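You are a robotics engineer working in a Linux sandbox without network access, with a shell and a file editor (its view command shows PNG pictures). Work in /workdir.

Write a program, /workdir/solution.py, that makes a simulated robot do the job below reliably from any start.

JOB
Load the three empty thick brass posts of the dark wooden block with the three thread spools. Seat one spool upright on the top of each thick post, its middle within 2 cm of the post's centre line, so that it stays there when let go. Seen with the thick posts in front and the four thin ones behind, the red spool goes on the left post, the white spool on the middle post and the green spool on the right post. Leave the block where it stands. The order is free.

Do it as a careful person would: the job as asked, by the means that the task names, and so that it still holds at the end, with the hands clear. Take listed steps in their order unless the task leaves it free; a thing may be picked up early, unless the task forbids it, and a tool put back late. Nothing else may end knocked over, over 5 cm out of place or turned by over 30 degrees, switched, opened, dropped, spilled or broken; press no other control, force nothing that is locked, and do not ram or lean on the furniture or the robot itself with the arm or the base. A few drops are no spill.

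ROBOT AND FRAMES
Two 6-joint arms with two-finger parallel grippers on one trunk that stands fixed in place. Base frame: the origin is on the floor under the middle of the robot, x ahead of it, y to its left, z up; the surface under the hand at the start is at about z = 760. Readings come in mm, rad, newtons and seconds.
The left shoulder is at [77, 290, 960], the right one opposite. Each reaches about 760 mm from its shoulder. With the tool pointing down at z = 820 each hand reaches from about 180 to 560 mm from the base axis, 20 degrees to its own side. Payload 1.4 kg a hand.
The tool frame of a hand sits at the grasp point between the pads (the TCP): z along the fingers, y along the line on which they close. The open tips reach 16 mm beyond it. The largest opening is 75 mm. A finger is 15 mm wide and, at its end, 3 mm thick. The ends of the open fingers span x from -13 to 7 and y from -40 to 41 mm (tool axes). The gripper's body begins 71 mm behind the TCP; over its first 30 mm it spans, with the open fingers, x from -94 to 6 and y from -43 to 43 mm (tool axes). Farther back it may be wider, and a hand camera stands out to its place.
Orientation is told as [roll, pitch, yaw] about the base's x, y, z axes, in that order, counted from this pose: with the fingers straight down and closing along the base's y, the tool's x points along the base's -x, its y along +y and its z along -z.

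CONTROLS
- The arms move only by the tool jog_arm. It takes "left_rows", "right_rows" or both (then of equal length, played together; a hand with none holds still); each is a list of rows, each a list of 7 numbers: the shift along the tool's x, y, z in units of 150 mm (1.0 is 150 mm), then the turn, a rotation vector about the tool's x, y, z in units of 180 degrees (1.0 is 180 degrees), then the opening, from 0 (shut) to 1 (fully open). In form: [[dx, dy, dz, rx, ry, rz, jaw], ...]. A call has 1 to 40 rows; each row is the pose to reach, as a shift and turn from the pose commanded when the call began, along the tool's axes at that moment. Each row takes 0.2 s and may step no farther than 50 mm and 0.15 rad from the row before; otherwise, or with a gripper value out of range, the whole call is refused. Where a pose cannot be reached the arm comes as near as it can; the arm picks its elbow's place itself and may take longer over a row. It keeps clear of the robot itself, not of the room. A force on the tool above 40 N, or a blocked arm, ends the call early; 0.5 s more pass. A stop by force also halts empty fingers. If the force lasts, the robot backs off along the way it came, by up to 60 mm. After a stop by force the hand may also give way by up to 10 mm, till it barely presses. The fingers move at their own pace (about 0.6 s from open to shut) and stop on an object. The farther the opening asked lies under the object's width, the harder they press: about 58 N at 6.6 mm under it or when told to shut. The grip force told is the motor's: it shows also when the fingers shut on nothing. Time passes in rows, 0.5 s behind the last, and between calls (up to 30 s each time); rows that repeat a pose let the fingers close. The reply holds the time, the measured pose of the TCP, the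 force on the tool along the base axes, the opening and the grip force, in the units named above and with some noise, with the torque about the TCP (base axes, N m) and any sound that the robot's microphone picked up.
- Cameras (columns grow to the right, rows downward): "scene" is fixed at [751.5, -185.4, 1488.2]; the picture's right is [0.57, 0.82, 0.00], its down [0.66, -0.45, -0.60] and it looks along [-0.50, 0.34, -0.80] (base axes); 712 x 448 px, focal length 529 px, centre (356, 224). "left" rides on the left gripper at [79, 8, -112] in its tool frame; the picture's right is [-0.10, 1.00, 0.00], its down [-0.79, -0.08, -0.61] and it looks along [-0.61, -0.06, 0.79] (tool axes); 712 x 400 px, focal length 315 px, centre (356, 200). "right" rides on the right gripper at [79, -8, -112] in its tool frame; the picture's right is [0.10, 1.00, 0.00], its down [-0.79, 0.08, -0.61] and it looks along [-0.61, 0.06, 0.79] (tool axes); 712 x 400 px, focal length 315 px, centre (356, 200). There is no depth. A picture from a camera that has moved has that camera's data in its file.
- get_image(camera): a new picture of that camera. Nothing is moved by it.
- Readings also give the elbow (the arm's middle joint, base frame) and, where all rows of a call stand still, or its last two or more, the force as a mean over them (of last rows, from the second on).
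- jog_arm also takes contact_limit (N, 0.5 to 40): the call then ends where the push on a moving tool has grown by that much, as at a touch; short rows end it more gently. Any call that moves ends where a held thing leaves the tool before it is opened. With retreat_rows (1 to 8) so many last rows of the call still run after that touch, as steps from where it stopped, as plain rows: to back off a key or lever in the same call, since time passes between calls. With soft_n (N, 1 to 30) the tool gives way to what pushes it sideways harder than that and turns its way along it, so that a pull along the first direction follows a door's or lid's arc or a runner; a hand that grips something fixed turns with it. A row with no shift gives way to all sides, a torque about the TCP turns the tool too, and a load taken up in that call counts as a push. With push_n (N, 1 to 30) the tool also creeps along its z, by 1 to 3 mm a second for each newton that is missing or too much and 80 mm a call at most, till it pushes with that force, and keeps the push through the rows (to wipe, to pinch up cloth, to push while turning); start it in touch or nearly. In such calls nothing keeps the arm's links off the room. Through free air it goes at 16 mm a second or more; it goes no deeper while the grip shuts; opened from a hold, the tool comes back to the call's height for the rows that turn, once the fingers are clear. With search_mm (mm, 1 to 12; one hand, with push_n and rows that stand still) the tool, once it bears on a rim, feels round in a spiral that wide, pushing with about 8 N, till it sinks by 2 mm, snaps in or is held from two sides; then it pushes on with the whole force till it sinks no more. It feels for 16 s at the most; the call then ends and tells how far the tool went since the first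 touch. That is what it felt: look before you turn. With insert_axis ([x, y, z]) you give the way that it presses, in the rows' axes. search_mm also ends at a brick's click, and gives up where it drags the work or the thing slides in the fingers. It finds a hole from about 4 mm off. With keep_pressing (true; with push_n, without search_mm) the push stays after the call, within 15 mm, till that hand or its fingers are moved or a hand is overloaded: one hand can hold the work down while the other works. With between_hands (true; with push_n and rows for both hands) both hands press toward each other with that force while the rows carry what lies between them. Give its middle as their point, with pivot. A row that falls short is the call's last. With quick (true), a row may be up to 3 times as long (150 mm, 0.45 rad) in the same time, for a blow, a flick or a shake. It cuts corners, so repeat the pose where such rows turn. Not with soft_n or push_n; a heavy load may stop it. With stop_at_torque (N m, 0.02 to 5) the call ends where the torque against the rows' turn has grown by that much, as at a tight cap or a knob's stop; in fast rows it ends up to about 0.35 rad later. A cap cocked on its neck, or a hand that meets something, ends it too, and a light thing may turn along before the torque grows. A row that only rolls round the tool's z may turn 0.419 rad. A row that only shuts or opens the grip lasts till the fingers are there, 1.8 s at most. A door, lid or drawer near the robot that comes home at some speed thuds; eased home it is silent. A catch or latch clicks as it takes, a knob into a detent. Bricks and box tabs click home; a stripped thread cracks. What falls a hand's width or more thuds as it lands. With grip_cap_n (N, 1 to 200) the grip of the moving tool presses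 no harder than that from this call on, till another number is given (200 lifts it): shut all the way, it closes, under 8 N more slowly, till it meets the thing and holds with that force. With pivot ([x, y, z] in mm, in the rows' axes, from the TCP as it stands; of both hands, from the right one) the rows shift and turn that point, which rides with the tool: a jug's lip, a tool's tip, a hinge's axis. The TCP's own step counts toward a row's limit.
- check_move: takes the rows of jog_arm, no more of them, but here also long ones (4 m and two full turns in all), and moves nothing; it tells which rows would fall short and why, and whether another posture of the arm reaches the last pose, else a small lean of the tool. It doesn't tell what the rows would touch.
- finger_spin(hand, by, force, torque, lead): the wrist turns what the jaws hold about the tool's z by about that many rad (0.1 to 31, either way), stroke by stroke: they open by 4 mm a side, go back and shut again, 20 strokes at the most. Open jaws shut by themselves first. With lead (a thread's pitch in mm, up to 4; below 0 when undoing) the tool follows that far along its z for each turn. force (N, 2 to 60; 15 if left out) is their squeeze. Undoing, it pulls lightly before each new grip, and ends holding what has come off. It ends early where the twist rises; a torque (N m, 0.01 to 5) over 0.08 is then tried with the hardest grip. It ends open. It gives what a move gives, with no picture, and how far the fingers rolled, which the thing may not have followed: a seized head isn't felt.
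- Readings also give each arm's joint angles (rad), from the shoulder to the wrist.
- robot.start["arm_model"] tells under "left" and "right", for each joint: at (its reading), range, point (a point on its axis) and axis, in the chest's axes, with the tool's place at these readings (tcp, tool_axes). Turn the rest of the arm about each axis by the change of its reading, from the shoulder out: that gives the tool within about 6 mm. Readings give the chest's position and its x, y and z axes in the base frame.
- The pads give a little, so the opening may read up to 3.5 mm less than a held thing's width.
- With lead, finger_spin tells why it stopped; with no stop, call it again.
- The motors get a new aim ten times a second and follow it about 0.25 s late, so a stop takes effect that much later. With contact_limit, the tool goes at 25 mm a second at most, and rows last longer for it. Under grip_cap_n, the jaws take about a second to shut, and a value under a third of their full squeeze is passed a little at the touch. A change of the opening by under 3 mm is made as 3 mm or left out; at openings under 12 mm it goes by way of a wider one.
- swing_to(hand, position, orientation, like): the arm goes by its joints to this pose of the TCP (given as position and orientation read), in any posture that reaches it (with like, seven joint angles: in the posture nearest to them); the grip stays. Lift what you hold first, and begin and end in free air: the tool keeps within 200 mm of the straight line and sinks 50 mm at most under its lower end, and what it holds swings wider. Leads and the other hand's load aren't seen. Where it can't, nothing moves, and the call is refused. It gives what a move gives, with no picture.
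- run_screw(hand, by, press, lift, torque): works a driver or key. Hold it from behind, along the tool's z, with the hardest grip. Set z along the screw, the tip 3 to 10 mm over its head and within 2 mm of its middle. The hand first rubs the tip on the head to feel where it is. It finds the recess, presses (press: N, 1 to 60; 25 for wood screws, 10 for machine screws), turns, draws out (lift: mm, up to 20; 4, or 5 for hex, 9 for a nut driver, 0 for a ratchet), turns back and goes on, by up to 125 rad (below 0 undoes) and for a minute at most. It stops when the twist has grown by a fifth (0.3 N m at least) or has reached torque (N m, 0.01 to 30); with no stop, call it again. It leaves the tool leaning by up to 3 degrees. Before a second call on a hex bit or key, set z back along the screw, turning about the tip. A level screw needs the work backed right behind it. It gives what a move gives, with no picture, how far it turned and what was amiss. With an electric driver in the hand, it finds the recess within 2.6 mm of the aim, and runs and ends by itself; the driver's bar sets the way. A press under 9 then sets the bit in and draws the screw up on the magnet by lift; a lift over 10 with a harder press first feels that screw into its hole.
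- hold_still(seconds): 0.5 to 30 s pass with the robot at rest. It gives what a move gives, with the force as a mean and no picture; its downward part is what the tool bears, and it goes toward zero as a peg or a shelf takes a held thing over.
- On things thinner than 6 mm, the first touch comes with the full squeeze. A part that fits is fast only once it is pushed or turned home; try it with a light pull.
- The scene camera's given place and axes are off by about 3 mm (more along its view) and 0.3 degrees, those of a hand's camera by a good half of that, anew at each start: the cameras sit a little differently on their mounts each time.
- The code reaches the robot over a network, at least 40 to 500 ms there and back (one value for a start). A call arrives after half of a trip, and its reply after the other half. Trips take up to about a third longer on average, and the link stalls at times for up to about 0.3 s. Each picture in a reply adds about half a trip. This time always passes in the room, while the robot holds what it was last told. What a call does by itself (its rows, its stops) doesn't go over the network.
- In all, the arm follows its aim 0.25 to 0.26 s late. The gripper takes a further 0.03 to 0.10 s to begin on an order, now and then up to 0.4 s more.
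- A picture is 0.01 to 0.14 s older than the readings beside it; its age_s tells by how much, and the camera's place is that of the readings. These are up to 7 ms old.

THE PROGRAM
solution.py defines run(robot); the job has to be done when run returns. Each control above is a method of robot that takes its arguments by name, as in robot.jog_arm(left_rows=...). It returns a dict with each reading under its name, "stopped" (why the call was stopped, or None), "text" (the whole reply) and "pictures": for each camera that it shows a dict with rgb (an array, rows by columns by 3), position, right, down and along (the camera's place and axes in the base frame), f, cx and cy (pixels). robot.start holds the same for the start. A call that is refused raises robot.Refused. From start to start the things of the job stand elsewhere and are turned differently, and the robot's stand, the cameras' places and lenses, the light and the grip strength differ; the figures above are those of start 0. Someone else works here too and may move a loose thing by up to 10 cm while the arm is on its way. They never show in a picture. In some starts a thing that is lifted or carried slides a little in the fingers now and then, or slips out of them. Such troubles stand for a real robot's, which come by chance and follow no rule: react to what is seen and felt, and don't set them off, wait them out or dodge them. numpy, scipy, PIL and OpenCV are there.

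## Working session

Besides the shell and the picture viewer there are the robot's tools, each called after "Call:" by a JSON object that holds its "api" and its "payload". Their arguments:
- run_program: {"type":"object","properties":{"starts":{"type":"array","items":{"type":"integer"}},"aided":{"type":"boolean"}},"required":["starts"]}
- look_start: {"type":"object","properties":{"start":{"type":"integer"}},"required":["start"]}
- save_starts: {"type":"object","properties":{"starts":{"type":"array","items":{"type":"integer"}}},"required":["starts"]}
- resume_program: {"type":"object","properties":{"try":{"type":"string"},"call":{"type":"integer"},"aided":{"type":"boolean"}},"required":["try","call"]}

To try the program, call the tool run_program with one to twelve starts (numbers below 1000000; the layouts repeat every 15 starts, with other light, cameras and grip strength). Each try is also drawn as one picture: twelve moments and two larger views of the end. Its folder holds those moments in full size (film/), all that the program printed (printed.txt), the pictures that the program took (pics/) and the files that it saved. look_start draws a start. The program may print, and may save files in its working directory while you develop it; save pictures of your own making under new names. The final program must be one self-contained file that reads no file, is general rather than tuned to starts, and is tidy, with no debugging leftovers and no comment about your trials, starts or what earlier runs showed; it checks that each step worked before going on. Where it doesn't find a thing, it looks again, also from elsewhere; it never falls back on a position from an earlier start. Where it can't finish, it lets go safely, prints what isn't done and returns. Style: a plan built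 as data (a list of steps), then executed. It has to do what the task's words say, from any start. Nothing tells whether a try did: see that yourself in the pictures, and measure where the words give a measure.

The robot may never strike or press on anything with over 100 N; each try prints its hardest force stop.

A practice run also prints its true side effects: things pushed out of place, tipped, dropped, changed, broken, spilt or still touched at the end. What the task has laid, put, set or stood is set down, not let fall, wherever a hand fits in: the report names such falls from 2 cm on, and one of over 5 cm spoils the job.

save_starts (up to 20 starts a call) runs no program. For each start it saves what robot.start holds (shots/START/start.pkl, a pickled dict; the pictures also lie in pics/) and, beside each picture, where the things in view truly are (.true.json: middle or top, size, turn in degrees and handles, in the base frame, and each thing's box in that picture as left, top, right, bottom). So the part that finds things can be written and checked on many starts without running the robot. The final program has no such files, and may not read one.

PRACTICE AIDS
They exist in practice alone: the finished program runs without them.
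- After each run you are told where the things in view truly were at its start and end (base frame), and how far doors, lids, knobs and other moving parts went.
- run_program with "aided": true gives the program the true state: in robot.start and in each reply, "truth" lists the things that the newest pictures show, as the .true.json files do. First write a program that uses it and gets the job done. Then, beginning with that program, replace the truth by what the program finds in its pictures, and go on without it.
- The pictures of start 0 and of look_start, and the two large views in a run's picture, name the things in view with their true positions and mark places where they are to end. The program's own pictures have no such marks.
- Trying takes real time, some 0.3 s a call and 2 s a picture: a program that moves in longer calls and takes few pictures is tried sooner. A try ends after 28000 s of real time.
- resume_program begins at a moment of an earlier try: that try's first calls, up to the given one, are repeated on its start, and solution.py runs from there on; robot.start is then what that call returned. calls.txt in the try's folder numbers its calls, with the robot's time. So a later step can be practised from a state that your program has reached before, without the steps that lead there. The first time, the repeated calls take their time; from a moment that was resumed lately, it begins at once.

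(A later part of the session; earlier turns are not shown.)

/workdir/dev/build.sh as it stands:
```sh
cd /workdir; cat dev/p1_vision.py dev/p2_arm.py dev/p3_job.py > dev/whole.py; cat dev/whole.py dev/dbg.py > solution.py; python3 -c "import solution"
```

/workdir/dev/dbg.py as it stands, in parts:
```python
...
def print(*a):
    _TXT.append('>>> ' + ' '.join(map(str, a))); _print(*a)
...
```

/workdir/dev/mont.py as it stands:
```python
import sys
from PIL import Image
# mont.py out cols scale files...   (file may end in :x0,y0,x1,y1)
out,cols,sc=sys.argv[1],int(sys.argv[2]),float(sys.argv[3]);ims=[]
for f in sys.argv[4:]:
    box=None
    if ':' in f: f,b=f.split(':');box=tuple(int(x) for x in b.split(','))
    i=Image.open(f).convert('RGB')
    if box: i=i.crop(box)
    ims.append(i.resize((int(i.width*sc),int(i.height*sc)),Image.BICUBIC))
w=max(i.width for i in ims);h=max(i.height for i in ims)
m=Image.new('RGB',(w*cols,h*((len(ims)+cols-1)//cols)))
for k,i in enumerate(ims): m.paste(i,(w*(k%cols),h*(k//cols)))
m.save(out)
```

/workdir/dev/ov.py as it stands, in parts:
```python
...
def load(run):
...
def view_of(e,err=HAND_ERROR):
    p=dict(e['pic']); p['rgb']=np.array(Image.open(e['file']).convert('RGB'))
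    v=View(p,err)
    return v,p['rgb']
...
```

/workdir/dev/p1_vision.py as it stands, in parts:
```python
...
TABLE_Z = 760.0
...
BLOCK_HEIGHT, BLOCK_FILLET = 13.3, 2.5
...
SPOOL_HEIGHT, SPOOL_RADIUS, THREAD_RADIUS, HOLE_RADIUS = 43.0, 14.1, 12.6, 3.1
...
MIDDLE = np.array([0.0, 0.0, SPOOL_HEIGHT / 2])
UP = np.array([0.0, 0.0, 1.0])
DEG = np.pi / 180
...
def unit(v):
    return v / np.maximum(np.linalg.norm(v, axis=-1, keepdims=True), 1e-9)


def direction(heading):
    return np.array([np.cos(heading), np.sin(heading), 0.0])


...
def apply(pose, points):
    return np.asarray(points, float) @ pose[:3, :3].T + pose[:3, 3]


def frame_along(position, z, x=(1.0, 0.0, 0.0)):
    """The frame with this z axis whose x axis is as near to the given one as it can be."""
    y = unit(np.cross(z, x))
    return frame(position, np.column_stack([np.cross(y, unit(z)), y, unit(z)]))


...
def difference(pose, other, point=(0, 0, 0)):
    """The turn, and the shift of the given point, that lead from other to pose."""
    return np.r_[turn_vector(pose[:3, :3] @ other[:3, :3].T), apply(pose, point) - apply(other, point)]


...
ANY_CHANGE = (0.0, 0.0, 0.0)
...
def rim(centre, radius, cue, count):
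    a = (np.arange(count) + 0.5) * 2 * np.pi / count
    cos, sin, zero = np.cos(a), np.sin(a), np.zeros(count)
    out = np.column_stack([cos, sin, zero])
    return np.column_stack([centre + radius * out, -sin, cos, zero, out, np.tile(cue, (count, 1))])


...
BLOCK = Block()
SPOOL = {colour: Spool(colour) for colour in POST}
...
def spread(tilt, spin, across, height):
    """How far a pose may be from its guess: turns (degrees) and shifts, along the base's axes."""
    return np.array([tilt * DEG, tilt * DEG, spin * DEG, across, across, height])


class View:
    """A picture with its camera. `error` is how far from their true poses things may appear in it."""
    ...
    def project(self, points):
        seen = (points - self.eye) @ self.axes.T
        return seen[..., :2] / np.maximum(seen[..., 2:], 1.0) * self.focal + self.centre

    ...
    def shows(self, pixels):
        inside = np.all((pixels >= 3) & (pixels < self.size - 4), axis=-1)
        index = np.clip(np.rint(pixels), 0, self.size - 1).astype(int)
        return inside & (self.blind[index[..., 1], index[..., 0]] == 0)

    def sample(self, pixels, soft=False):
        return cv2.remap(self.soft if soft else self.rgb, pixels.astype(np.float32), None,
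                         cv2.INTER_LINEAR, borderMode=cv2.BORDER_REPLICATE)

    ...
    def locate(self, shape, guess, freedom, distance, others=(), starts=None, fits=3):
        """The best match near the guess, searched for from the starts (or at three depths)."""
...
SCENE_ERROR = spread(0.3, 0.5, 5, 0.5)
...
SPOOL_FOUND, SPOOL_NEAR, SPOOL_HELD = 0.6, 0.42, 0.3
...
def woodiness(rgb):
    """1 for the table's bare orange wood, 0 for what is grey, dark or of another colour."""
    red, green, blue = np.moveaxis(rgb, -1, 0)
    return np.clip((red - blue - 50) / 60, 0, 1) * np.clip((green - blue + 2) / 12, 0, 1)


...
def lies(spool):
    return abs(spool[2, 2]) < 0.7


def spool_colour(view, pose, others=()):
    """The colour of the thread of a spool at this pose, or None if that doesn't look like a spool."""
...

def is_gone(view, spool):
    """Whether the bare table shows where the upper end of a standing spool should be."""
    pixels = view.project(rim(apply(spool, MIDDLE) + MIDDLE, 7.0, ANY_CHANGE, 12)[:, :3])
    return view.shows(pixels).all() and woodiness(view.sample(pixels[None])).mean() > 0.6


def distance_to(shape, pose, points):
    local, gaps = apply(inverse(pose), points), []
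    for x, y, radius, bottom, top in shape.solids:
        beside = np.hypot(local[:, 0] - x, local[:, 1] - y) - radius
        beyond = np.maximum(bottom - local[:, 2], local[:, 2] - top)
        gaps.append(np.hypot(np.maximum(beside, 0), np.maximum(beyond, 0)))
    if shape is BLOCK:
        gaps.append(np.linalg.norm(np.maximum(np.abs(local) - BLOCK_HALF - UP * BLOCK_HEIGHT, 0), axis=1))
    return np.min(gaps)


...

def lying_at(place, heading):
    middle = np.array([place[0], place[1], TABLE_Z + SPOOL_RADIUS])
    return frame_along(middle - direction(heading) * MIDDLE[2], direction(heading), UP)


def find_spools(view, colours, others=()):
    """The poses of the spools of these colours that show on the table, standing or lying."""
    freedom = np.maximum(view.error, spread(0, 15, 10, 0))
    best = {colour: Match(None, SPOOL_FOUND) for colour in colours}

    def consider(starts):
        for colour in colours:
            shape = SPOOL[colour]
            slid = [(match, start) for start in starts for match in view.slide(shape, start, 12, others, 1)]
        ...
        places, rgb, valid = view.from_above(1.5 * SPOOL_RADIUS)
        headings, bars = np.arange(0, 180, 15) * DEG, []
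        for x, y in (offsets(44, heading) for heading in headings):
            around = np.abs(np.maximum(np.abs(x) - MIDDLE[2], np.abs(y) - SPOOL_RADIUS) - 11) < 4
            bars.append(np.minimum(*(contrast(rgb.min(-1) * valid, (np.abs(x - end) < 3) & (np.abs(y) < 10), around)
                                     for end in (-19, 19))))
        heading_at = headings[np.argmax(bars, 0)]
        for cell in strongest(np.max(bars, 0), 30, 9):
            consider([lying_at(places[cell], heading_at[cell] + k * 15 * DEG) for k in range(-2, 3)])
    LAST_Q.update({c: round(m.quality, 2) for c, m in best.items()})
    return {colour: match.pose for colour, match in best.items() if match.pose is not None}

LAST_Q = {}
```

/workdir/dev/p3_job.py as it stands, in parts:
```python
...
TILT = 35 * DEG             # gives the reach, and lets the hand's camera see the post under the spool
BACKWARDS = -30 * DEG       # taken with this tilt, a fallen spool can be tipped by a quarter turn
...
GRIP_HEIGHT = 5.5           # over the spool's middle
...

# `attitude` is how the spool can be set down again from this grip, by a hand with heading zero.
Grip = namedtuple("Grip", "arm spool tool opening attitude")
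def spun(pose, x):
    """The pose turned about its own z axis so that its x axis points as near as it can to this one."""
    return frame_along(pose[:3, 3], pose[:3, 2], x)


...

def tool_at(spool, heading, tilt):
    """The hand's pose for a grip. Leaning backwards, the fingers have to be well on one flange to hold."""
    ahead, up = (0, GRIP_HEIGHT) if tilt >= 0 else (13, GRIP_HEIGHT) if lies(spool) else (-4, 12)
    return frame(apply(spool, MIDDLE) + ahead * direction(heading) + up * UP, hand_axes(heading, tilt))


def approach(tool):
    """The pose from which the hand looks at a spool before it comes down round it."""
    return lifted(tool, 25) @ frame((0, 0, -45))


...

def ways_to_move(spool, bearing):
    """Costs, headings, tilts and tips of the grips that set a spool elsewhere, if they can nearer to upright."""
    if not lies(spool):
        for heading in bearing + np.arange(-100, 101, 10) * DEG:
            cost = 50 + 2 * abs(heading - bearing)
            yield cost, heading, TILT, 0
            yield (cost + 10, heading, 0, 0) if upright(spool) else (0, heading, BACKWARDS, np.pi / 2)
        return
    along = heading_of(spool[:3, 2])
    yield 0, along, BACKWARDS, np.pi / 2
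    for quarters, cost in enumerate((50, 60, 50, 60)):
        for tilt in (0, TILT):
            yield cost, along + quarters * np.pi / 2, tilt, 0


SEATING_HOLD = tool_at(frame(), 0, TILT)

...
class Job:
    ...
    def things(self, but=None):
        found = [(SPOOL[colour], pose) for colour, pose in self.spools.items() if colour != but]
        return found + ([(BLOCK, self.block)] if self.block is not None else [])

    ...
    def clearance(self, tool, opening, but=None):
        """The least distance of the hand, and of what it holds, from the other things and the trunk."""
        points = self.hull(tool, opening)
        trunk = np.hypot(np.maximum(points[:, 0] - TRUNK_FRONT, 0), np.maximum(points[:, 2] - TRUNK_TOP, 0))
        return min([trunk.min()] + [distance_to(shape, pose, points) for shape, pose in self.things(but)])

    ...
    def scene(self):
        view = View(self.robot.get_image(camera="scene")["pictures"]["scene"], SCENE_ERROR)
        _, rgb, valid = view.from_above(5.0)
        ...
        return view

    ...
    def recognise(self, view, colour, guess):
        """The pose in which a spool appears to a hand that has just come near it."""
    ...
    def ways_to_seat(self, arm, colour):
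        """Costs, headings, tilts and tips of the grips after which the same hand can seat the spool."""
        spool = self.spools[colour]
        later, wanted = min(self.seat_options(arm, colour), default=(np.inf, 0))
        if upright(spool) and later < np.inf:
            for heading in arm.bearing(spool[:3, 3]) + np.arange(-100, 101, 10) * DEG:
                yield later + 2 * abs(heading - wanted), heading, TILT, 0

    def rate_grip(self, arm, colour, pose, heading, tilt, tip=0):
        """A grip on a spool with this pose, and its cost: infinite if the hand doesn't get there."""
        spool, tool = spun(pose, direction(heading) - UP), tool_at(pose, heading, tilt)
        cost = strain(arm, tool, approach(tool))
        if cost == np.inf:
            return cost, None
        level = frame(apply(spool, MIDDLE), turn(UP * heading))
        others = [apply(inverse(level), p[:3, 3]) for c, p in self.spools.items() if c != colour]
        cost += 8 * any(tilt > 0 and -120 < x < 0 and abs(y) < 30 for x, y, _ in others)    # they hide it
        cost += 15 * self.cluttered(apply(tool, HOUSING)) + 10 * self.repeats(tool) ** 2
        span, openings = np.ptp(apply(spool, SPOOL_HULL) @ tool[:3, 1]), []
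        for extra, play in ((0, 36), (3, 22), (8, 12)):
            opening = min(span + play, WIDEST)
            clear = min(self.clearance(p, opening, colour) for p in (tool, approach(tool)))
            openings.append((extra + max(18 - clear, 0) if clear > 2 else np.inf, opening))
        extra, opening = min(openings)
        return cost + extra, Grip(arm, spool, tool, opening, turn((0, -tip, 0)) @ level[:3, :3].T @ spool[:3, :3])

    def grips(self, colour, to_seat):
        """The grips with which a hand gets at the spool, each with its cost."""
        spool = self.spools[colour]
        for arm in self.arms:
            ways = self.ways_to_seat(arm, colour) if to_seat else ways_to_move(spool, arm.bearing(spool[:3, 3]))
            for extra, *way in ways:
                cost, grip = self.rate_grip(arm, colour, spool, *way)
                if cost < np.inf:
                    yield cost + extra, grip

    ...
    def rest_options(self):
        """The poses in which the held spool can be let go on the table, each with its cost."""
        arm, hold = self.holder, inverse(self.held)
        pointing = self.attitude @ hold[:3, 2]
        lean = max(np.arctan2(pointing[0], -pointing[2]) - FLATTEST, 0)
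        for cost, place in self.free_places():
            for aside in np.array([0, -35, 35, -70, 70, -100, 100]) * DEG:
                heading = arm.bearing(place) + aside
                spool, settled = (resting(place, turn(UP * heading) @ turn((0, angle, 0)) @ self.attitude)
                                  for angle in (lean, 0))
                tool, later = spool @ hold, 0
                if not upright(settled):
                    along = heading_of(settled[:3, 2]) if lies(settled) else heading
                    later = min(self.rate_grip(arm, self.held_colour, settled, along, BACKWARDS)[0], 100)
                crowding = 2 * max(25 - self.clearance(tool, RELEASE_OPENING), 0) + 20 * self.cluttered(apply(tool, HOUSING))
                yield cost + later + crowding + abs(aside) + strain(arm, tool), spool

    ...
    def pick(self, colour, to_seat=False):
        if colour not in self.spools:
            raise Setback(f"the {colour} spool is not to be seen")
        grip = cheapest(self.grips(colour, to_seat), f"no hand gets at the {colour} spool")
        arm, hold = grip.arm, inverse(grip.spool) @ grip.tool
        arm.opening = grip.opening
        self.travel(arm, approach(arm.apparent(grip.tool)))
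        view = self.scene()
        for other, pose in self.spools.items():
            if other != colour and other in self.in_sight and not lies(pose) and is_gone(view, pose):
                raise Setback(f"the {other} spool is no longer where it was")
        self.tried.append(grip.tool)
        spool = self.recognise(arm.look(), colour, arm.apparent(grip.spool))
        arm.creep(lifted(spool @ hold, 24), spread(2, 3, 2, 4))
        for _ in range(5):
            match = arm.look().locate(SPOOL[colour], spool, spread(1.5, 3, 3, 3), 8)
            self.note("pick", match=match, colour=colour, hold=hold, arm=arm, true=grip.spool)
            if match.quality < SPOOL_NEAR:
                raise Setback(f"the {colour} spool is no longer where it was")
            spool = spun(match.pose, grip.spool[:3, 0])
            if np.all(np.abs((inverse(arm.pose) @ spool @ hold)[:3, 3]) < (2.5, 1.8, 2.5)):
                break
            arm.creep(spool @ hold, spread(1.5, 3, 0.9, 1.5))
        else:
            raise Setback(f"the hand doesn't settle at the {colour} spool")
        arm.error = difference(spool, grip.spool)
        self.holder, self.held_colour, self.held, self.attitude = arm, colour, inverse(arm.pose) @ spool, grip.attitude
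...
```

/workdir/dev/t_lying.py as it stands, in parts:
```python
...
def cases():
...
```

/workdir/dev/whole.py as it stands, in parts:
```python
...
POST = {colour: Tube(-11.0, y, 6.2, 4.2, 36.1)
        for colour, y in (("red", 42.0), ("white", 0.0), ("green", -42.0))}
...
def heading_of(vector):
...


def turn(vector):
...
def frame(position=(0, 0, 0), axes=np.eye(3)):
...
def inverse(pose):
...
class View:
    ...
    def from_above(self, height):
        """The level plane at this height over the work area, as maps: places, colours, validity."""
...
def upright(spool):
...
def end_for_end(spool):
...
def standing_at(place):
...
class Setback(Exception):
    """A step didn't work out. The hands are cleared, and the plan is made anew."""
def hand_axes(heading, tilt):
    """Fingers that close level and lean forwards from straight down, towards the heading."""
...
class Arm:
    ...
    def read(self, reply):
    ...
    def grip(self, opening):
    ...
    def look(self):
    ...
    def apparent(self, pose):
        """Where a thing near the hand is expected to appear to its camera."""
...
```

```bash
cd /workdir; head -24 runs/016_start5/notes.txt | cut -c1-190; for s in 3 6; do echo == $s; grep -A8 SABOTAGE runs/016_start$s/notes.txt | cut -c1-220; tail -4 runs/016_start$s/notes.txt | cut -c1-220; done; for s in 1 5 7; do echo == $s;  grep -A200 SABOTAGE runs/016_start$s/notes.txt | grep -E "inspect|put|Setback|hold" | head -9 | cut -c1-120; done
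```

```text
  3 t  5.0 survey bl[0.8, 0.36] sr0.1 sg0.12 sw0.12 re0.88 gr0.81 wh0.8 [] red[403.  67. 781.] green[ 387. -171.  781.] white[381. -63. 781.] block [498.5 -83.7 760. ]
  6 t 17.6 near q0.57 white=white [0.64, 0.51, 0.44]
  9 t 23.7 pick q0.79 white right miss [-8.3 -0.2 28.1] err [49.  22.7  6.3]
 14 t 29.7 pick q0.62 white right miss [ 0.6 -1.5  0.2] err [48.9 23.3  5.7]
 17 t 34.0 hold q0.69 w25.7 mid [-1.7 -0.3 -0.5] lean [-0.9 -1. ]
 19 t 37.1 hold q0.50 w25.7 mid [-4.9 -1.1  0.1] lean [-1.  -1.3]
>>> Setback: the block is no longer where it was.
 22 t 44.6 hold q0.53 w25.7 mid [-2.9 -1.2 -0.6] lean [-1.2 -1.3]
 26 t 50.5 put [322.  128.  781.5] [0. 0. 1.]
 27 t 52.6 released
 30 t 60.3 survey la0.8 sr0.11 sg0.12 sw0.09 re0.87 gr0.81 wh0.92 [] red[403.  67. 781.] green[ 387. -171.  781.] white[362. 150. 781.] block [498.5 -83.7 760. ]
 32 t 65.4 near q0.83 white=white [0.97, 0.94, 0.94]
 32 t 65.4 inspect 0.51 [-0.  0.  1.]
 34 t 68.7 survey ho0.51 la0.8 sr0.1 sg0.12 sw0.09 re0.87 gr0.81 wh0.92 [] red[403.  67. 781.] green[ 387. -171.  781.] white[362. 151. 781.] block [498.5 -83.7 760.1]
 37 t 78.2 near q0.39 white=white [0.81, 0.63, 0.54]
>>> Setback: the white spool is no longer where it was.
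 39 t 84.4 survey la0.8 sr0.1 sg0.13 sw0.1 re0.88 gr0.81 wh0.92 [] red[403.  67. 781.] green[ 387. -171.  781.] white[362. 151. 781.] block [498.6 -83.7 760.1]
 42 t 94.5 near q0.90 white=white [0.94, 0.91, 0.92]
 45 t 99.7 pick q0.84 white left miss [ 2.9 -0.6 21.9] err [  5.  -11.9   2.2]
 50 t105.6 pick q0.81 white left miss [ 1.9 -0.6  0.5] err [  5.5 -10.6   2.1]
 53 t110.4 hold q0.74 w25.0 mid [-2.7 -1.2 -0.7] lean [0.  0.3]
 55 t114.8 hold q0.68 w25.0 mid [-2.7 -0.8 -0.2] lean [0.1 0.3]
 55 t114.8 seat q0.74 hovering foot [-13.3  14.7  28.1] lean [-1.2  1.1] TRUE[-13.6  15.3  27.4]t0
 57 t118.0 hold q0.70 w25.0 mid [-2.6 -0.9 -0.6] lean [0.7 0.4]
== 3
78 SABOTAGE row 3 of 6
>>> Setback: the green spool slipped out.
 81 t111.3 survey la0.68 sw0.89 sg0.3 sr0.86 gr0.6 ['w', 'r']  block [454.1 -41.7 760.2] T[416.0, -61.0, 781.0]t69
 82 t111.3 survey sg0.29 gr0.6 ['w', 'r']  block [454.1 -41.7 760.2] T[416.0, -61.0, 781.0]t69
 85 t122.7 survey sg0.0 gr0.6 ['w', 'r']  block [454.1 -41.7 760.2] T[416.0, -61.0, 781.0]t69
 88 t130.9 survey sg0.15 gr0.6 ['w', 'r']  block [454.1 -41.7 760.2] T[416.0, -61.0, 781.0]t69
 91 t139.1 survey sg0.2 gr0.6 ['w', 'r']  block [454.1 -41.7 760.2] T[416.0, -61.0, 781.0]t69
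 94 t147.8 survey sg0.14 gr0.6 ['w', 'r']  block [454.1 -41.7 760.2] T[416.0, -61.0, 781.0]t69
 97 t157.9 survey sg0.21 gr0.6 ['w', 'r']  block [454.1 -41.7 760.2] T[416.0, -61.0, 781.0]t69
103 t173.8 survey sg0.32 gr0.6 ['w', 'r']  block [454.1 -41.7 760.2] T[416.0, -61.0, 781.0]t69
106 t180.3 survey sg0.18 gr0.6 ['w', 'r']  block [454.1 -41.7 760.2] T[416.0, -61.0, 781.0]t69
>>> Not seated: green.
cpu 51.1
== 6
45 SABOTAGE row 6 of 8
>>> Setback: the red spool slipped out.
 48 t 76.5 survey la0.71 sr0.08 sg0.04 sw0.87 re0.6 gr0.98 ['w'] green[330. -96. 781.] block [454.4 -88.3 760.2] T[412.0, -35.0, 781.0]t69
 49 t 76.5 survey sr0.09 re0.6 ['w'] green[330. -96. 781.] block [454.4 -88.3 760.2] T[412.0, -35.0, 781.0]t69
 52 t 89.0 survey sr0.26 re0.6 ['w'] green[330. -96. 781.] block [454.4 -88.3 760.2] T[412.0, -35.0, 781.0]t69
 55 t 97.7 survey sr0.13 re0.6 ['w'] green[330. -96. 781.] block [454.4 -88.3 760.2] T[412.0, -35.0, 781.0]t69
 58 t107.2 survey sr0.15 re0.6 ['w'] green[330. -96. 781.] block [454.4 -88.3 760.2] T[412.0, -35.0, 781.0]t69
 61 t116.0 survey sr0.13 re0.6 ['w'] green[330. -96. 781.] block [454.4 -88.3 760.2] T[412.0, -35.0, 781.0]t69
 64 t126.2 survey sr0.2 re0.6 ['w'] green[330. -96. 781.] block [454.4 -88.3 760.2] T[412.0, -35.0, 781.0]t69
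134 t263.6 survey sr0.2 re0.6 ['g', 'w']  block [454.5 -88.4 760.2] T[412.0, -35.0, 781.0]t69
137 t270.9 survey sr0.08 re0.6 ['g', 'w']  block [454.5 -88.4 760.2] T[412.0, -35.0, 781.0]t69
>>> Not seated: red.
cpu 88.5
== 1
>>> Setback: the red spool slipped out.
 52 t 97.1 inspect 1.0 [ 0.7 -0.7 -0. ] T[435.0, -10.0, 774.0]t90
 68 t127.9 hold q0.53 w15.4 mid [ 4.  -0.8  5.8] lean [-51.4  -0.1]
 71 t135.7 hold q0.38 w15.4 mid [ 5.  -1.3  5.7] lean [-51.6  -0.1]
 76 t142.5 put [ 322.  -128.   773.6] [ 0.2 -1.   0. ]
 82 t161.1 inspect 1.0 [ 0.2 -1.  -0. ] T[320.0, -137.0, 774.0]t90
 99 t193.2 hold q0.79 w26.2 mid [ 0.9 -0.4 -9.3] lean [25.5  0.2]
102 t202.9 hold q0.56 w26.2 mid [  2.   -1.6 -10.9] lean [35.1  0.1]
108 t211.9 put [354.    0.  784.7] [0.2 0.2 1. ]
== 5
>>> Setback: the green spool slipped out.
113 t209.0 inspect 0.17 [-0.  0.  1.]
126 t231.0 hold q0.56 w25.4 mid [-0.9 -0.6  2.2] lean [-2.  -0.1]
128 t234.4 hold q0.54 w25.4 mid [-0.8 -0.8  1.8] lean [-2.1  0.6]
130 t237.6 hold q0.60 w25.4 mid [-0.6 -0.6  2. ] lean [-1.3  0.3]
135 t243.4 hold q0.59 w25.4 mid [-0.4 -0.9  1.9] lean [-1.5  0.2]
137 t246.0 hold q0.57 w25.4 mid [-0.5 -0.9  2.3] lean [-1.9  0.2]
== 7
>>> Setback: the white spool slipped out.
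 21 t 46.7 inspect 0.96 [ 0.4  0.9 -0. ] T[341.0, 57.0, 774.0]t90
 36 t 76.7 hold q0.41 w15.6 mid [2.9 2.2 1.2] lean [-47.   -0.1]
 39 t 83.6 hold q0.54 w15.6 mid [4.  2.3 0.8] lean [-47.3  -0. ]
 43 t 88.4 put [386.  160.  773.6] [0.1 1.  0. ]
 49 t110.4 inspect 0.97 [ 0.  1. -0.] T[385.0, 161.0, 774.0]t90
 64 t140.1 hold q0.68 w26.2 mid [-1.5 -0.8 -7.6] lean [22.1  0.5]
 68 t152.8 hold q0.74 w26.2 mid [-1.4  3.1 -6.3] lean [22.3  0.7]
 71 t156.7 put [ 354.  -128.   784.3] [-0.  -0.3  1. ]
```

```bash
cd /workdir; ls runs/016_start5/pics | head -16 | tr '\n' ' '; python3 dev/mont.py pics/m.png 3 2 runs/016_start5/pics/003_scene.png:230,170,430,330 runs/016_start5/pics/005_scene.png:230,170,430,330 runs/016_start5/pics/006_right.png:256,100,456,260 runs/016_start3/pics/081_scene.png:230,170,430,330 runs/016_start6/pics/048_scene.png:230,170,430,330 runs/016_start6/pics/051_left.png:256,60,456,220; python3 - <<'E'
import sys;sys.path.insert(0,'/workdir/dev')
from ov import *
for run in sorted(glob.glob('/workdir/runs/01*/log.pkl')):
    L=pickle.load(open(run,'rb'));L=[e for e in L if e['tag']=='survey']
    for a,b in zip(L,L[1:]):
        for c in a['spools']:
            if c in b['spools'] and abs(a['spools'][c][2,3]-760)<6 and abs(b['spools'][c][2,3]-760)<6:
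                d=np.linalg.norm((a['spools'][c]-b['spools'][c])[:3,3])
                if d>8: print(run[14:26],c,round(d),end=' | ')
E
```

```text
000_left.json 000_left.png 000_right.json 000_right.png 000_scene.json 000_scene.png 003_scene.json 003_scene.png 006_scene.json 006_scene.png 007_right.json 007_right.png 011_right.json 011_right.png 017_right.json 017_right.png 010_start2/l white 95 | 010_start2/l green 131 | 010_start4/l red 153 | 010_start8/l red 155 | 011_start12/ white 54 | 012_start2/l red 64 | 012_start4/l white 100 | 013_start4/l white 76 | 013_start8/l white 89 | 014_start102 white 65 | 014_start103 green 58 | 014_start105 white 72 | 014_start107 red 69 | 016_start1/l red 53 | 016_start5/l white 214 | 016_start5/l green 21 | Traceback (most recent call last):
  File "/workdir/dev/mont.py", line 8, in <module>
    i=Image.open(f).convert('RGB')
      ~~~~~~~~~~^^^
    fp = builtins.open(filename, "rb")
FileNotFoundError: [Errno 2] No such file or directory: 'runs/016_start5/pics/005_scene.png'
```

View /workdir/pics/m.png

```text
The path /workdir/pics/m.png does not exist. Please provide a valid path.
```

```bash
cd /workdir; ls runs/016_start3/pics | grep png | tail -11 | tr '\n' ' '; echo; ls runs/016_start6/pics | grep png | sed -n '19,27p' | tr '\n' ' '; head -8 runs/016_start5/calls.txt
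```

```text
091_right.png 097_scene.png 098_scene.png 100_left.png 104_right.png 108_left.png 112_right.png 116_left.png 120_right.png 124_left.png 128_right.png 
049_left.png 053_left.png 058_scene.png 059_scene.png 061_left.png 066_right.png 070_left.png 074_right.png 078_left.png 1 2.7 s jog_arm
2 5.0 s jog_arm
3 5.3 s get_image
4 17.6 s jog_arm
5 18.0 s get_image
6 18.6 s get_image
7 22.4 s jog_arm
8 23.7 s jog_arm
```

```bash
cd /workdir; python3 dev/mont.py pics/m.png 3 2 runs/016_start5/pics/003_scene.png:230,170,430,330 runs/016_start5/pics/006_scene.png:230,170,430,330 runs/016_start5/pics/007_right.png:256,100,456,260 runs/016_start3/pics/097_scene.png:250,170,450,330 runs/016_start6/pics/058_scene.png:230,170,430,330 runs/016_start3/pics/104_right.png:156,60,356,220
```

```text
(no output)
```

View /workdir/pics/m.png

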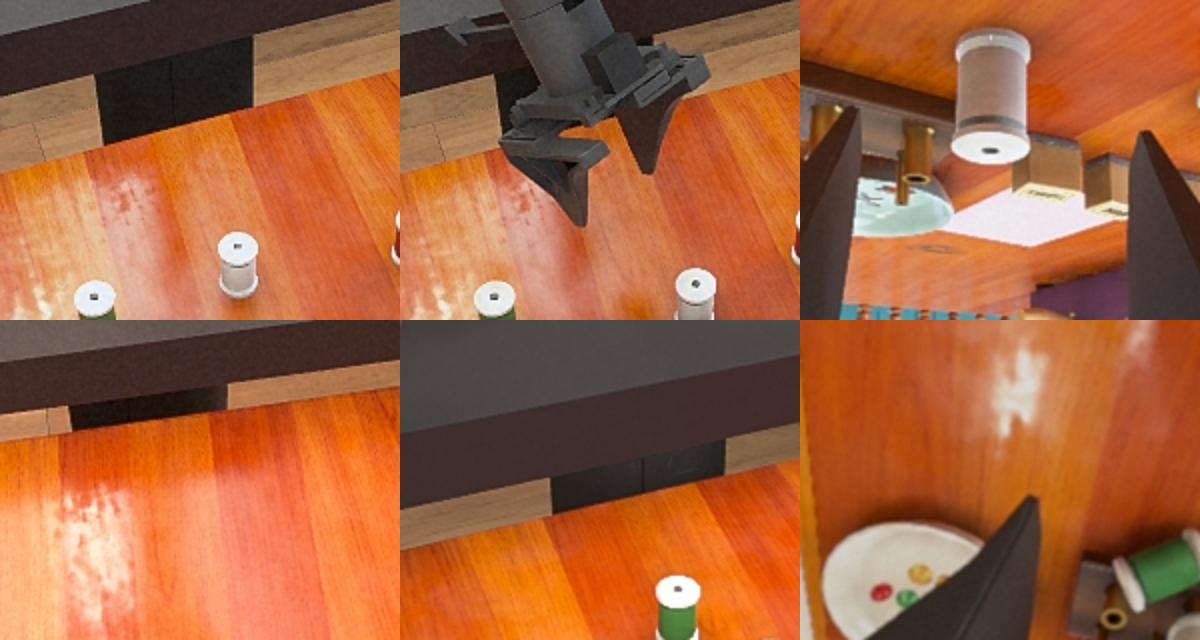

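```bash
cd /workdir; python3 - <<'E'
p='/workdir/dev/p1_vision.py';s=open(p).read()
old=s[s.index('def is_gone('):s.index('def distance_to(')]
new='''def has_moved(view, colour, spool):
    """Whether a standing spool shows beside its place, or the bare table where its top should be."""
    match = view.locate(SPOOL[colour], spool, np.maximum(view.error, spread(0, 0, 15, 0)), 20)
    LAST_Q['moved'] = (round(match.quality, 2), match.pose is not None and round(np.linalg.norm(difference(match.pose, spool)[3:]), 1))
    if match.quality > SPOOL_FOUND:
        return np.linalg.norm(difference(match.pose, spool)[3:]) > 6
    pixels = view.project(rim(apply(spool, MIDDLE) + MIDDLE, 7.0, ANY_CHANGE, 12)[:, :3])
    return view.shows(pixels).all() and woodiness(view.sample(pixels[None])).mean() > 0.6


'''
s=s.replace(old,new)
open(p,'w').write(s)
p='/workdir/dev/p3_job.py';s=open(p).read()
s=s.replace('''        view = self.scene()
        for other, pose in self.spools.items():
            if other != colour and other in self.in_sight and not lies(pose) and is_gone(view, pose):
                raise Setback(f"the {other} spool is no longer where it was")
        self.tried.append(grip.tool)
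        spool = self.recognise(arm.look(), colour, arm.apparent(grip.spool))
''','''        self.tried.append(grip.tool)
        view = self.scene()
        for other, pose in self.spools.items():
            if other in self.in_sight and not lies(pose) and has_moved(view, other, pose):
                raise Setback(f"the {other} spool is no longer where it was")
        expected, arm.error = arm.apparent(grip.spool), np.zeros(6)
        spool = self.recognise(arm.look(), colour, expected)
''')
open(p,'w').write(s)
E
sh dev/build.sh; cat > dev/g3.py <<'E'
import sys,os,time;sys.path.insert(0,'dev')
from ov import *
n=0;qs=[];t0=time.time()
for run in sorted(glob.glob('runs/01[4-6]*/log.pkl')):
    run=run[:-8];L=load(run)
    for e in L:
        if e['tag']!='near': continue
        k=int(e['file'].split('/')[-1][:3]); f=f'{run}/pics/{k-1:03d}_scene.png'
        if not os.path.exists(f): continue
        sv=[x for x in L if x['tag']=='survey' and x['n']<e['n'] and 'scene' in x['file']][-1]
        if int(sv['file'].split('/')[-1][:3])==k-1: continue
        p=dict(sv['pic']);p['rgb']=np.array(Image.open(f).convert('RGB'));v=View(p,SCENE_ERROR)
        for c,pose in e['spools'].items():
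            if lies(pose) or c not in sv['spools']: continue
            r=has_moved(v,c,pose);n+=1;qs.append((c==e['colour'],*LAST_Q['moved']))
            if r: print(run,k,c,'target' if c==e['colour'] else '',LAST_Q['moved'],'near q',round(e['q'],2))
qs=np.array(qs,float);print(n,(time.time()-t0)/n)
for t in (0,1):
    a=qs[qs[:,0]==t];g=a[a[:,1]>0.6];print(t,len(a),len(g),np.percentile(g[:,2],[50,90,99,100]))
E
python3 dev/g3.py
```

```text
runs/014_start102 8 white target (0.09, np.float64(18.7)) near q 0.11
runs/014_start103 74 green target (0.08, np.float64(24.0)) near q 0.06
runs/014_start107 47 red target (0.69, np.float64(17.6)) near q 0.07
runs/016_start1 40 red target (0.06, np.float64(13.6)) near q 0.32
runs/016_start5 7 white target (0.1, np.float64(19.6)) near q 0.57
212 0.06607320398654577
0 148 146 [0.2 1.4 1.7 1.8]
1 64 54 [ 0.1    0.2    8.484 17.6  ]
```

```bash
cd /workdir; python3 - <<'E'
p='/workdir/dev/p1_vision.py';s=open(p).read()
s=s.replace('''    if match.quality > SPOOL_FOUND:
        return np.linalg.norm''','''    if match.quality > SPOOL_FOUND and spool_colour(view, match.pose) == colour:
        return np.linalg.norm''')
old=s[s.index('def lying_at('):s.index('def find_spools(')]
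new='''def lying_at(place, heading, others=()):
    """The pose of a spool that lies at this place; a flange that is over the block rests on it."""
    ends = np.array([place[0], place[1], TABLE_Z + SPOOL_RADIUS]) + np.outer((-19, 19), direction(heading))
    for end in ends:
        end[2] += BLOCK_HEIGHT * any(distance_to(shape, pose, [end]) < 5 for shape, pose in others if shape is BLOCK)
    axis = unit(ends[1] - ends[0])
    return frame_along(ends.mean(0) - axis * MIDDLE[2], axis, UP)


'''
s=s.replace(old,new)
s=s.replace("heading_at[cell] + k * 15 * DEG) for","heading_at[cell] + k * 15 * DEG, others) for")
open(p,'w').write(s)
E
sh dev/build.sh; python3 dev/t_lying.py 2>&1 | cut -c1-170;  python3 dev/mont.py pics/m.png 2 4 runs/016_start3/pics/097_scene.png:300,280,450,400 runs/016_start6/pics/058_scene.png:300,270,450,390
```

```text
runs/012_start0 092_scene.png [447.0, -46.0, 774.0] 90 [('green', 0.84, np.float64(2.0))] 2s
runs/012_start2 061_scene.png [383.0, 34.0, 774.0] 90 [('red', 0.7, np.float64(4.5))] 2s
runs/012_start2 126_scene.png [382.0, 32.0, 774.0] 90 [('red', 0.71, np.float64(5.1))] 2s
runs/012_start4 065_scene.png [375.0, -19.0, 781.0] 180 [('red', 0.6, None)] 3s
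runs/012_start8 029_scene.png [428.0, -72.0, 774.0] 90 [('white', 0.9, np.float64(1.0))] 3s
runs/012_start8 048_scene.png [426.0, -78.0, 774.0] 90 [('white', 0.92, np.float64(1.0))] 3s
runs/013_start2 025_scene.png [226.0, -241.0, 774.0] 90 [('white', 0.88, np.float64(4.2))] 3s
runs/013_start7 006_scene.png [346.0, 136.0, 774.0] 90 [('red', 0.83, np.float64(48.4))] 0s
runs/013_start7 071_scene.png [341.0, 48.0, 774.0] 90 [('red', 0.81, np.float64(2.4))] 2s
runs/013_start8 029_scene.png [281.0, -23.0, 774.0] 90 [('white', 0.96, np.float64(2.9))] 4s
runs/015_start2 059_scene.png [447.0, 93.0, 774.0] 90 [('red', 0.76, np.float64(4.9))] 2s
runs/015_start2 093_scene.png [387.0, 1.0, 774.0] 90 [('red', 0.77, np.float64(4.3))] 2s
runs/015_start27 026_scene.png [442.0, -126.0, 774.0] 90 [('white', 0.91, np.float64(16.1))] 3s
runs/015_start27 061_scene.png [294.0, -177.0, 774.0] 90 [('white', 0.91, np.float64(17.8))] 3s
runs/015_start4 057_scene.png [393.0, 59.0, 774.0] 90 [('red', 0.84, np.float64(2.7))] 2s
runs/015_start4 089_scene.png [320.0, 31.0, 774.0] 90 [('red', 0.77, np.float64(2.6))] 2s
runs/016_start1 061_scene.png [435.0, -10.0, 774.0] 90 [('red', 0.81, np.float64(5.0))] 2s
runs/016_start1 097_scene.png [320.0, -137.0, 774.0] 90 [('red', 0.75, np.float64(5.2))] 2s
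runs/016_start3 097_scene.png [416.0, -61.0, 781.0] 69 [('green', 0.85, np.float64(3.5))] 2s
runs/016_start6 058_scene.png [412.0, -35.0, 781.0] 69 [('red', 0.71, np.float64(2.0))] 2s
runs/016_start7 023_scene.png [341.0, 57.0, 774.0] 90 [('white', 0.8, np.float64(2.3))] 3s
runs/016_start7 058_scene.png [385.0, 161.0, 774.0] 90 [('white', 0.83, np.float64(2.4))] 4s
```

View /workdir/pics/m.png

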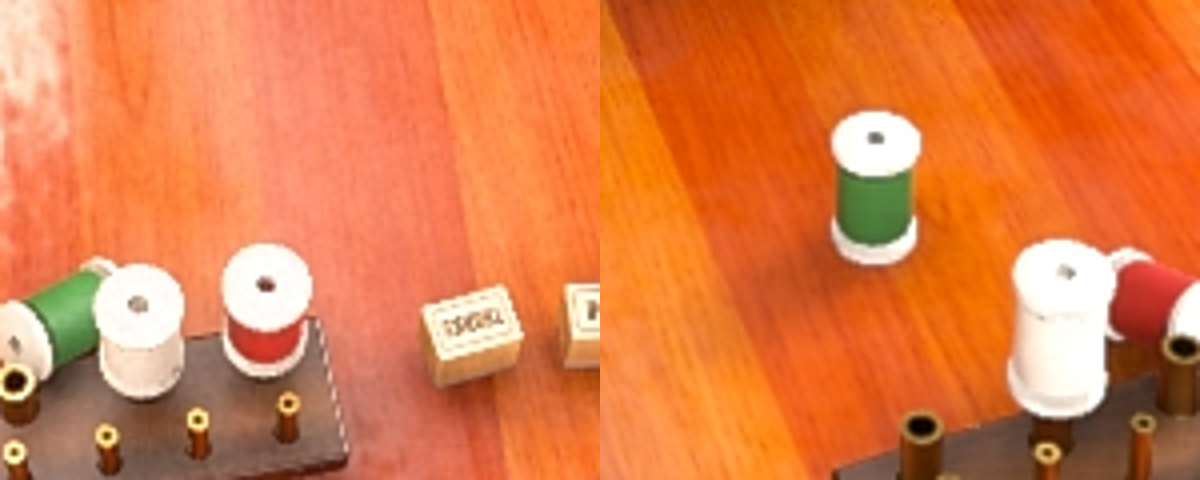

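```bash
cd /workdir; python3 - <<'E'
p='/workdir/dev/p3_job.py';s=open(p).read()
old=s[s.index('def tool_at('):s.index('def approach(')]
new='''def tool_at(spool, heading, tilt, along=0):
    """The hand's pose for a grip that lies by `along` from the spool's middle towards its top."""
    return frame(apply(spool, MIDDLE + UP * along) + UP * GRIP_HEIGHT, hand_axes(heading, tilt))


'''
s=s.replace(old,new)
old=s[s.index('def ways_to_move('):s.index('SEATING_HOLD =')]
new='''def righting(spool, heading):
    """The way to take a lying or an inverted spool that lets the hand tip it by a quarter turn."""
    if lies(spool):
        return Way(heading_of(spool[:3, 2]), BACKWARDS, 13, np.pi / 2)
    return Way(heading, BACKWARDS, -7, np.pi / 2)


def ways_to_move(spool, bearing):
    """The ways to take a spool and set it elsewhere, with costs that favour getting it nearer to upright."""
    if lies(spool):
        yield 0, righting(spool, bearing)
        for quarters, cost in enumerate((50, 60, 50, 60)):
            heading = heading_of(spool[:3, 2]) + quarters * np.pi / 2
            for tilt in (0, TILT):
                yield cost, Way(heading, tilt)
                if quarters % 2 == 0:
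                    yield cost + 5, Way(heading, tilt, 21 * (quarters - 1))     # by the near flange
        return
    for heading in bearing + np.arange(-100, 101, 10) * DEG:
        cost = 50 + 2 * abs(heading - bearing)
        yield cost, Way(heading, TILT)
        yield (cost + 10, Way(heading, 0)) if upright(spool) else (0, righting(spool, heading))


'''
s=s.replace(old,new)
s=s.replace('''# `attitude` is how''','''# A way to grip: the hand's heading and tilt, the place on the spool, and by how much it is then tipped.
Way = namedtuple("Way", "heading tilt along tip", defaults=[0, 0])
# `attitude` is how''')
s=s.replace('''        """Costs, headings, tilts and tips of the grips after which the same hand can seat the spool."""''','''        """The ways to take the spool after which the same hand can seat it, each with its cost."""''')
s=s.replace("yield later + 2 * abs(heading - wanted), heading, TILT, 0","yield later + 2 * abs(heading - wanted), Way(heading, TILT)")
s=s.replace('''    def rate_grip(self, arm, colour, pose, heading, tilt, tip=0):''','''    def rate_grip(self, arm, colour, pose, way):''')
s=s.replace('''        spool, tool = spun(pose, direction(heading) - UP), tool_at(pose, heading, tilt)
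''','''        heading, tilt, along, tip = way
        spool, tool = spun(pose, direction(heading) - UP), tool_at(pose, heading, tilt, along)
''')
s=s.replace('''        return cost + extra, Grip(arm, spool, tool, opening, turn((0, -tip, 0)) @ level[:3, :3].T @ spool[:3, :3])''',
'''        flat = frame_along(0, spool[:3, 2] * ((1, 1, 0) if lies(spool) else UP), spool[:3, 0])
        return cost + extra, Grip(arm, spool, tool, opening, turn((0, -tip, 0)) @ level[:3, :3].T @ flat[:3, :3])''')
s=s.replace('''            for extra, *way in ways:
                cost, grip = self.rate_grip(arm, colour, spool, *way)''','''            for extra, way in ways:
                cost, grip = self.rate_grip(arm, colour, spool, way)''')
s=s.replace('''                    along = heading_of(settled[:3, 2]) if lies(settled) else heading
                    later = min(self.rate_grip(arm, self.held_colour, settled, along, BACKWARDS)[0], 100)''','''                    later = min(self.rate_grip(arm, self.held_colour, settled, righting(settled, heading))[0], 100)''')
open(p,'w').write(s)
E
sh dev/build.sh; cat > dev/g4.py <<'E'
import sys,glob,time;sys.path.insert(0,'dev')
from t_lying import *
class R: pass
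for run,e,t in cases():
    if run[5:8]!='016' and '012_start4' not in run: continue
    r=R();r.start=pickle.load(open('shots/%d/start.pkl'%(int(run.split('start')[1])),'rb'))
    job=Job(r);v,_=view_of(e,SCENE_ERROR)
    _, rgb, valid = v.from_above(5.0); job.clutter = cv2.blur((1 - woodiness(rgb) * valid).astype(np.float32), (13, 13))
    job.block=e['block'];job.spools={c:p for c,p in e['spools'].items() if not lies(p) and np.linalg.norm(apply(p,MIDDLE)-t['centre'])>15}
    job.seated={c for c,p in job.spools.items() if p[2,3]>790}
    f=find_spools(v,[c for c in POST if c not in job.spools],job.things());job.spools.update(f)
    print(run,e['file'],t['centre'],list(f),LAST_Q.get('rgb'))
    for c in f:
      for flip in (0,1):
        if flip: job.spools[c]=end_for_end(job.spools[c])
        G=sorted(job.grips(c,False),key=lambda g:g[0])
        print('  ',f[c][:3,2],[(round(k),g.arm.side[0],round(np.degrees(heading_of(g.tool[:3,1]))-90),round(np.degrees(np.arccos(-g.tool[2,2]))),round(apply(inverse(g.spool),g.tool[:3,3])[2]-21.5),round(job.clearance(g.tool,g.opening,c))) for k,g in G[:5]])
E
python3 dev/g4.py
```

```text
runs/012_start4 runs/012_start4/pics/065_scene.png [375.0, -19.0, 781.0] [] [0.93, 0.95, 0.95]
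runs/016_start1 runs/016_start1/pics/061_scene.png [435.0, -10.0, 774.0] ['red'] [0.79, 0.66, 0.49]
   [-0.8  0.7 -0. ] [(2, 'r', -221, 30, 13, 18), (55, 'l', -41, 35, 21, 22), (57, 'r', -221, 0, 0, 16), (57, 'r', -41, 35, 21, 22), (60, 'l', -41, 35, 0, 11)]
   [-0.8  0.7 -0. ] [(55, 'l', -41, 35, -21, 22), (57, 'r', -221, 0, 0, 16), (57, 'r', -41, 35, -21, 22), (60, 'l', -41, 35, 0, 11), (62, 'r', -41, 35, 0, 11)]
runs/016_start1 runs/016_start1/pics/097_scene.png [320.0, -137.0, 774.0] ['red'] [1.0, 1.0, 0.99]
   [-0.2  1.  -0. ] [(4, 'r', -258, 30, 13, 26), (50, 'l', -78, 35, 0, 22), (50, 'r', -258, 0, 0, 29), (51, 'r', -258, 35, 0, 36), (52, 'r', -78, 0, 0, 31)]
   [-0.2  1.  -0. ] [(1, 'r', -78, 30, 13, 47), (50, 'l', -78, 35, 0, 22), (50, 'r', -258, 0, 0, 29), (51, 'r', -258, 35, 0, 36), (52, 'r', -78, 0, 0, 31)]
runs/016_start3 runs/016_start3/pics/097_scene.png [416.0, -61.0, 781.0] ['green'] [0.93, 0.52, 0.21]
   [-0.4  0.8 -0.3] [(73, 'r', -242, 35, -23, 2)]
   [-0.4  0.8 -0.3] [(73, 'r', -242, 35, 23, 2)]
runs/016_start6 runs/016_start6/pics/058_scene.png [412.0, -35.0, 781.0] ['red'] [0.99, 0.94, 0.9]
   [0.9 0.2 0.3] [(64, 'l', 13, 35, -19, 12), (64, 'r', 13, 35, -19, 12), (75, 'r', 13, 0, -19, 3), (76, 'l', 13, 0, -19, 3)]
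   [0.9 0.2 0.3] [(24, 'l', -167, 30, 11, 3), (64, 'l', 13, 35, 19, 12), (64, 'r', 13, 35, 19, 12), (75, 'r', 13, 0, 19, 3), (76, 'l', 13, 0, 19, 3)]
runs/016_start7 runs/016_start7/pics/023_scene.png [341.0, 57.0, 774.0] ['white'] [0.52, 0.22, 0.07]
   [0.4 0.9 0. ] [(55, 'r', 68, 35, -21, 21), (63, 'l', -112, 0, 0, 6), (66, 'r', 68, 35, 0, 2), (67, 'r', 68, 0, -21, 8), (67, 'l', 68, 0, -21, 8)]
   [0.4 0.9 0. ] [(55, 'r', 68, 35, 21, 21), (63, 'l', -112, 0, 0, 6), (66, 'r', 68, 35, 0, 2), (67, 'r', 68, 0, 21, 8), (67, 'l', 68, 0, 21, 8)]
runs/016_start7 runs/016_start7/pics/058_scene.png [385.0, 161.0, 774.0] ['white'] [0.87, 0.86, 0.84]
   [ 0.  1. -0.] [(1, 'l', 88, 30, 13, 61), (50, 'r', 88, 35, 0, 25), (50, 'l', -92, 35, 0, 45), (50, 'l', -92, 0, 0, 20), (53, 'l', 88, 0, 0, 49)]
   [ 0.  1. -0.] [(50, 'r', 88, 35, 0, 25), (50, 'l', -92, 35, 0, 45), (50, 'l', -92, 0, 0, 20), (53, 'l', 88, 0, 0, 49), (55, 'l', -92, 0, -21, 37)]
```

```bash
cd /workdir; cat > dev/g5.py <<'E'
import sys,glob,time;sys.path.insert(0,'dev')
from t_lying import *
for run,e,t in cases():
    if '012_start4' not in run: continue
    v,img=view_of(e,SCENE_ERROR);g=standing_at(t['centre'])
    print({c:apply(p,MIDDLE) for c,p in e['spools'].items()})
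    for c in POST:
        m=v.locate(SPOOL[c],g,SCENE_ERROR,8);print(c,m.quality,spool_colour(v,m.pose),LAST_Q['rgb'])
    p=v.project(apply(g,MIDDLE)).astype(int)
    Image.fromarray(img[p[1]-40:p[1]+40,p[0]-60:p[0]+60]).resize((600,400)).save('pics/m.png')
E
python3 dev/g5.py
```

```text
{'white': array([442. , -35.6, 817.9]), 'green': array([ 352.7, -139.1,  781.4])}
red 0.47544555397525684 white [0.97, 0.96, 0.95]
white 0.30339164816508135 white [0.97, 0.97, 0.96]
green 0.47544555397525684 white [0.97, 0.96, 0.95]
```

View /workdir/pics/m.png

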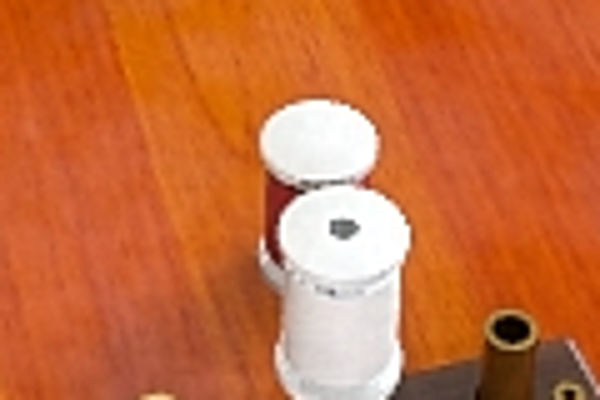

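```bash
cd /workdir; sed -i 's/^SABOTAGE = .*/SABOTAGE = []/' dev/dbg.py; sh dev/build.sh; sed -n '78,82p' runs/016_start3/calls.txt; sed -n '45,49p' runs/016_start6/calls.txt
```

```text
78 105.3 s jog_arm
79 106.9 s jog_arm
80 111.3 s jog_arm
81 111.4 s get_image
82 115.0 s get_image
45 70.7 s jog_arm
46 72.3 s jog_arm
47 76.5 s jog_arm
48 76.7 s get_image
49 81.5 s get_image
```

Call:
{"api": "resume_program", "payload": {"try": "016_start6", "call": 47, "aided": true}}

```text
start 6: the program ran to its end; ended at 353 s after 155 calls; force stops 0; side effects: none; picture: runs/017_start6/film.png
truly, at the start (base frame, mm): thread spool middle [299.0, 36.0, 781.0], turned 31.0 degrees; stick pin stand middle [452.0, -88.0, 780.0], turned -90.0 degrees; thread spool middle [328.0, -51.0, 781.0], turned 149.0 degrees; thread spool middle [328.0, -97.0, 781.0], turned 175.0 degrees; rubber stamp middle [445.0, 25.0, 774.0], turned -84.0 degrees; rubber stamp middle [449.0, 73.0, 774.0], turned -98.0 degrees; rubber stamp middle [445.0, 121.0, 774.0], turned -87.0 degrees; glass bead middle [462.0, -233.0, 768.0], turned -90.0 degrees; glass bead middle [464.0, -220.0, 770.0], turned 11.0 degrees; glass bead middle [463.0, -202.0, 768.0], turned -90.0 degrees; glass bead middle [473.0, -210.0, 770.0], turned 69.0 degrees; glass bead middle [477.0, -252.0, 770.0], turned -55.0 degrees; bead dish middle [475.0, -225.0, 770.0], turned -90.0 degrees; glass bead middle [481.0, -239.0, 768.0], turned -90.0 degrees; glass bead middle [484.0, -217.0, 768.0], turned -90.0 degrees; glass bead middle [481.0, -198.0, 768.0], turned -90.0 degrees
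truly, at the end (base frame, mm): thread spool middle [441.0, -44.0, 817.0], turned -9.0 degrees; stick pin stand middle [452.0, -88.0, 780.0], turned -90.0 degrees; thread spool middle [440.0, -88.0, 817.0], turned -165.0 degrees; thread spool middle [443.0, -130.0, 817.0], turned 174.0 degrees; spray bottle trigger middle [382.0, 458.0, 985.0], turned to -0.0 degrees (shut 0.0, open 20.0); sponge middle [350.0, 350.0, 776.0]; spray bottle middle [400.0, 490.0, 895.0], turned 60.0 degrees; glass bead middle [462.0, -233.0, 768.0], turned -90.0 degrees; glass bead middle [464.0, -220.0, 770.0], turned 11.0 degrees; glass bead middle [477.0, -252.0, 770.0], turned -55.0 degrees; glass bead middle [463.0, -202.0, 768.0], turned -90.0 degrees; glass bead middle [473.0, -210.0, 770.0], turned 69.0 degrees; bead dish middle [475.0, -225.0, 770.0], turned -90.0 degrees; glass bead middle [484.0, -217.0, 768.0], turned -90.0 degrees; glass bead middle [481.0, -198.0, 768.0], turned -90.0 degrees; card blank middle [488.0, -345.0, 760.0], turned -88.0 degrees
truly, parts that move: press bed slides from 0 (shut) to 165 (open) mm: 0 at the start, 0 to 0 on the way, 0 at the end; spray bottle trigger turns from 0 (shut) to 20 (open) degrees: -0 at the start, -0 to -0 on the way, -0 at the end
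All three spools are seated.
```

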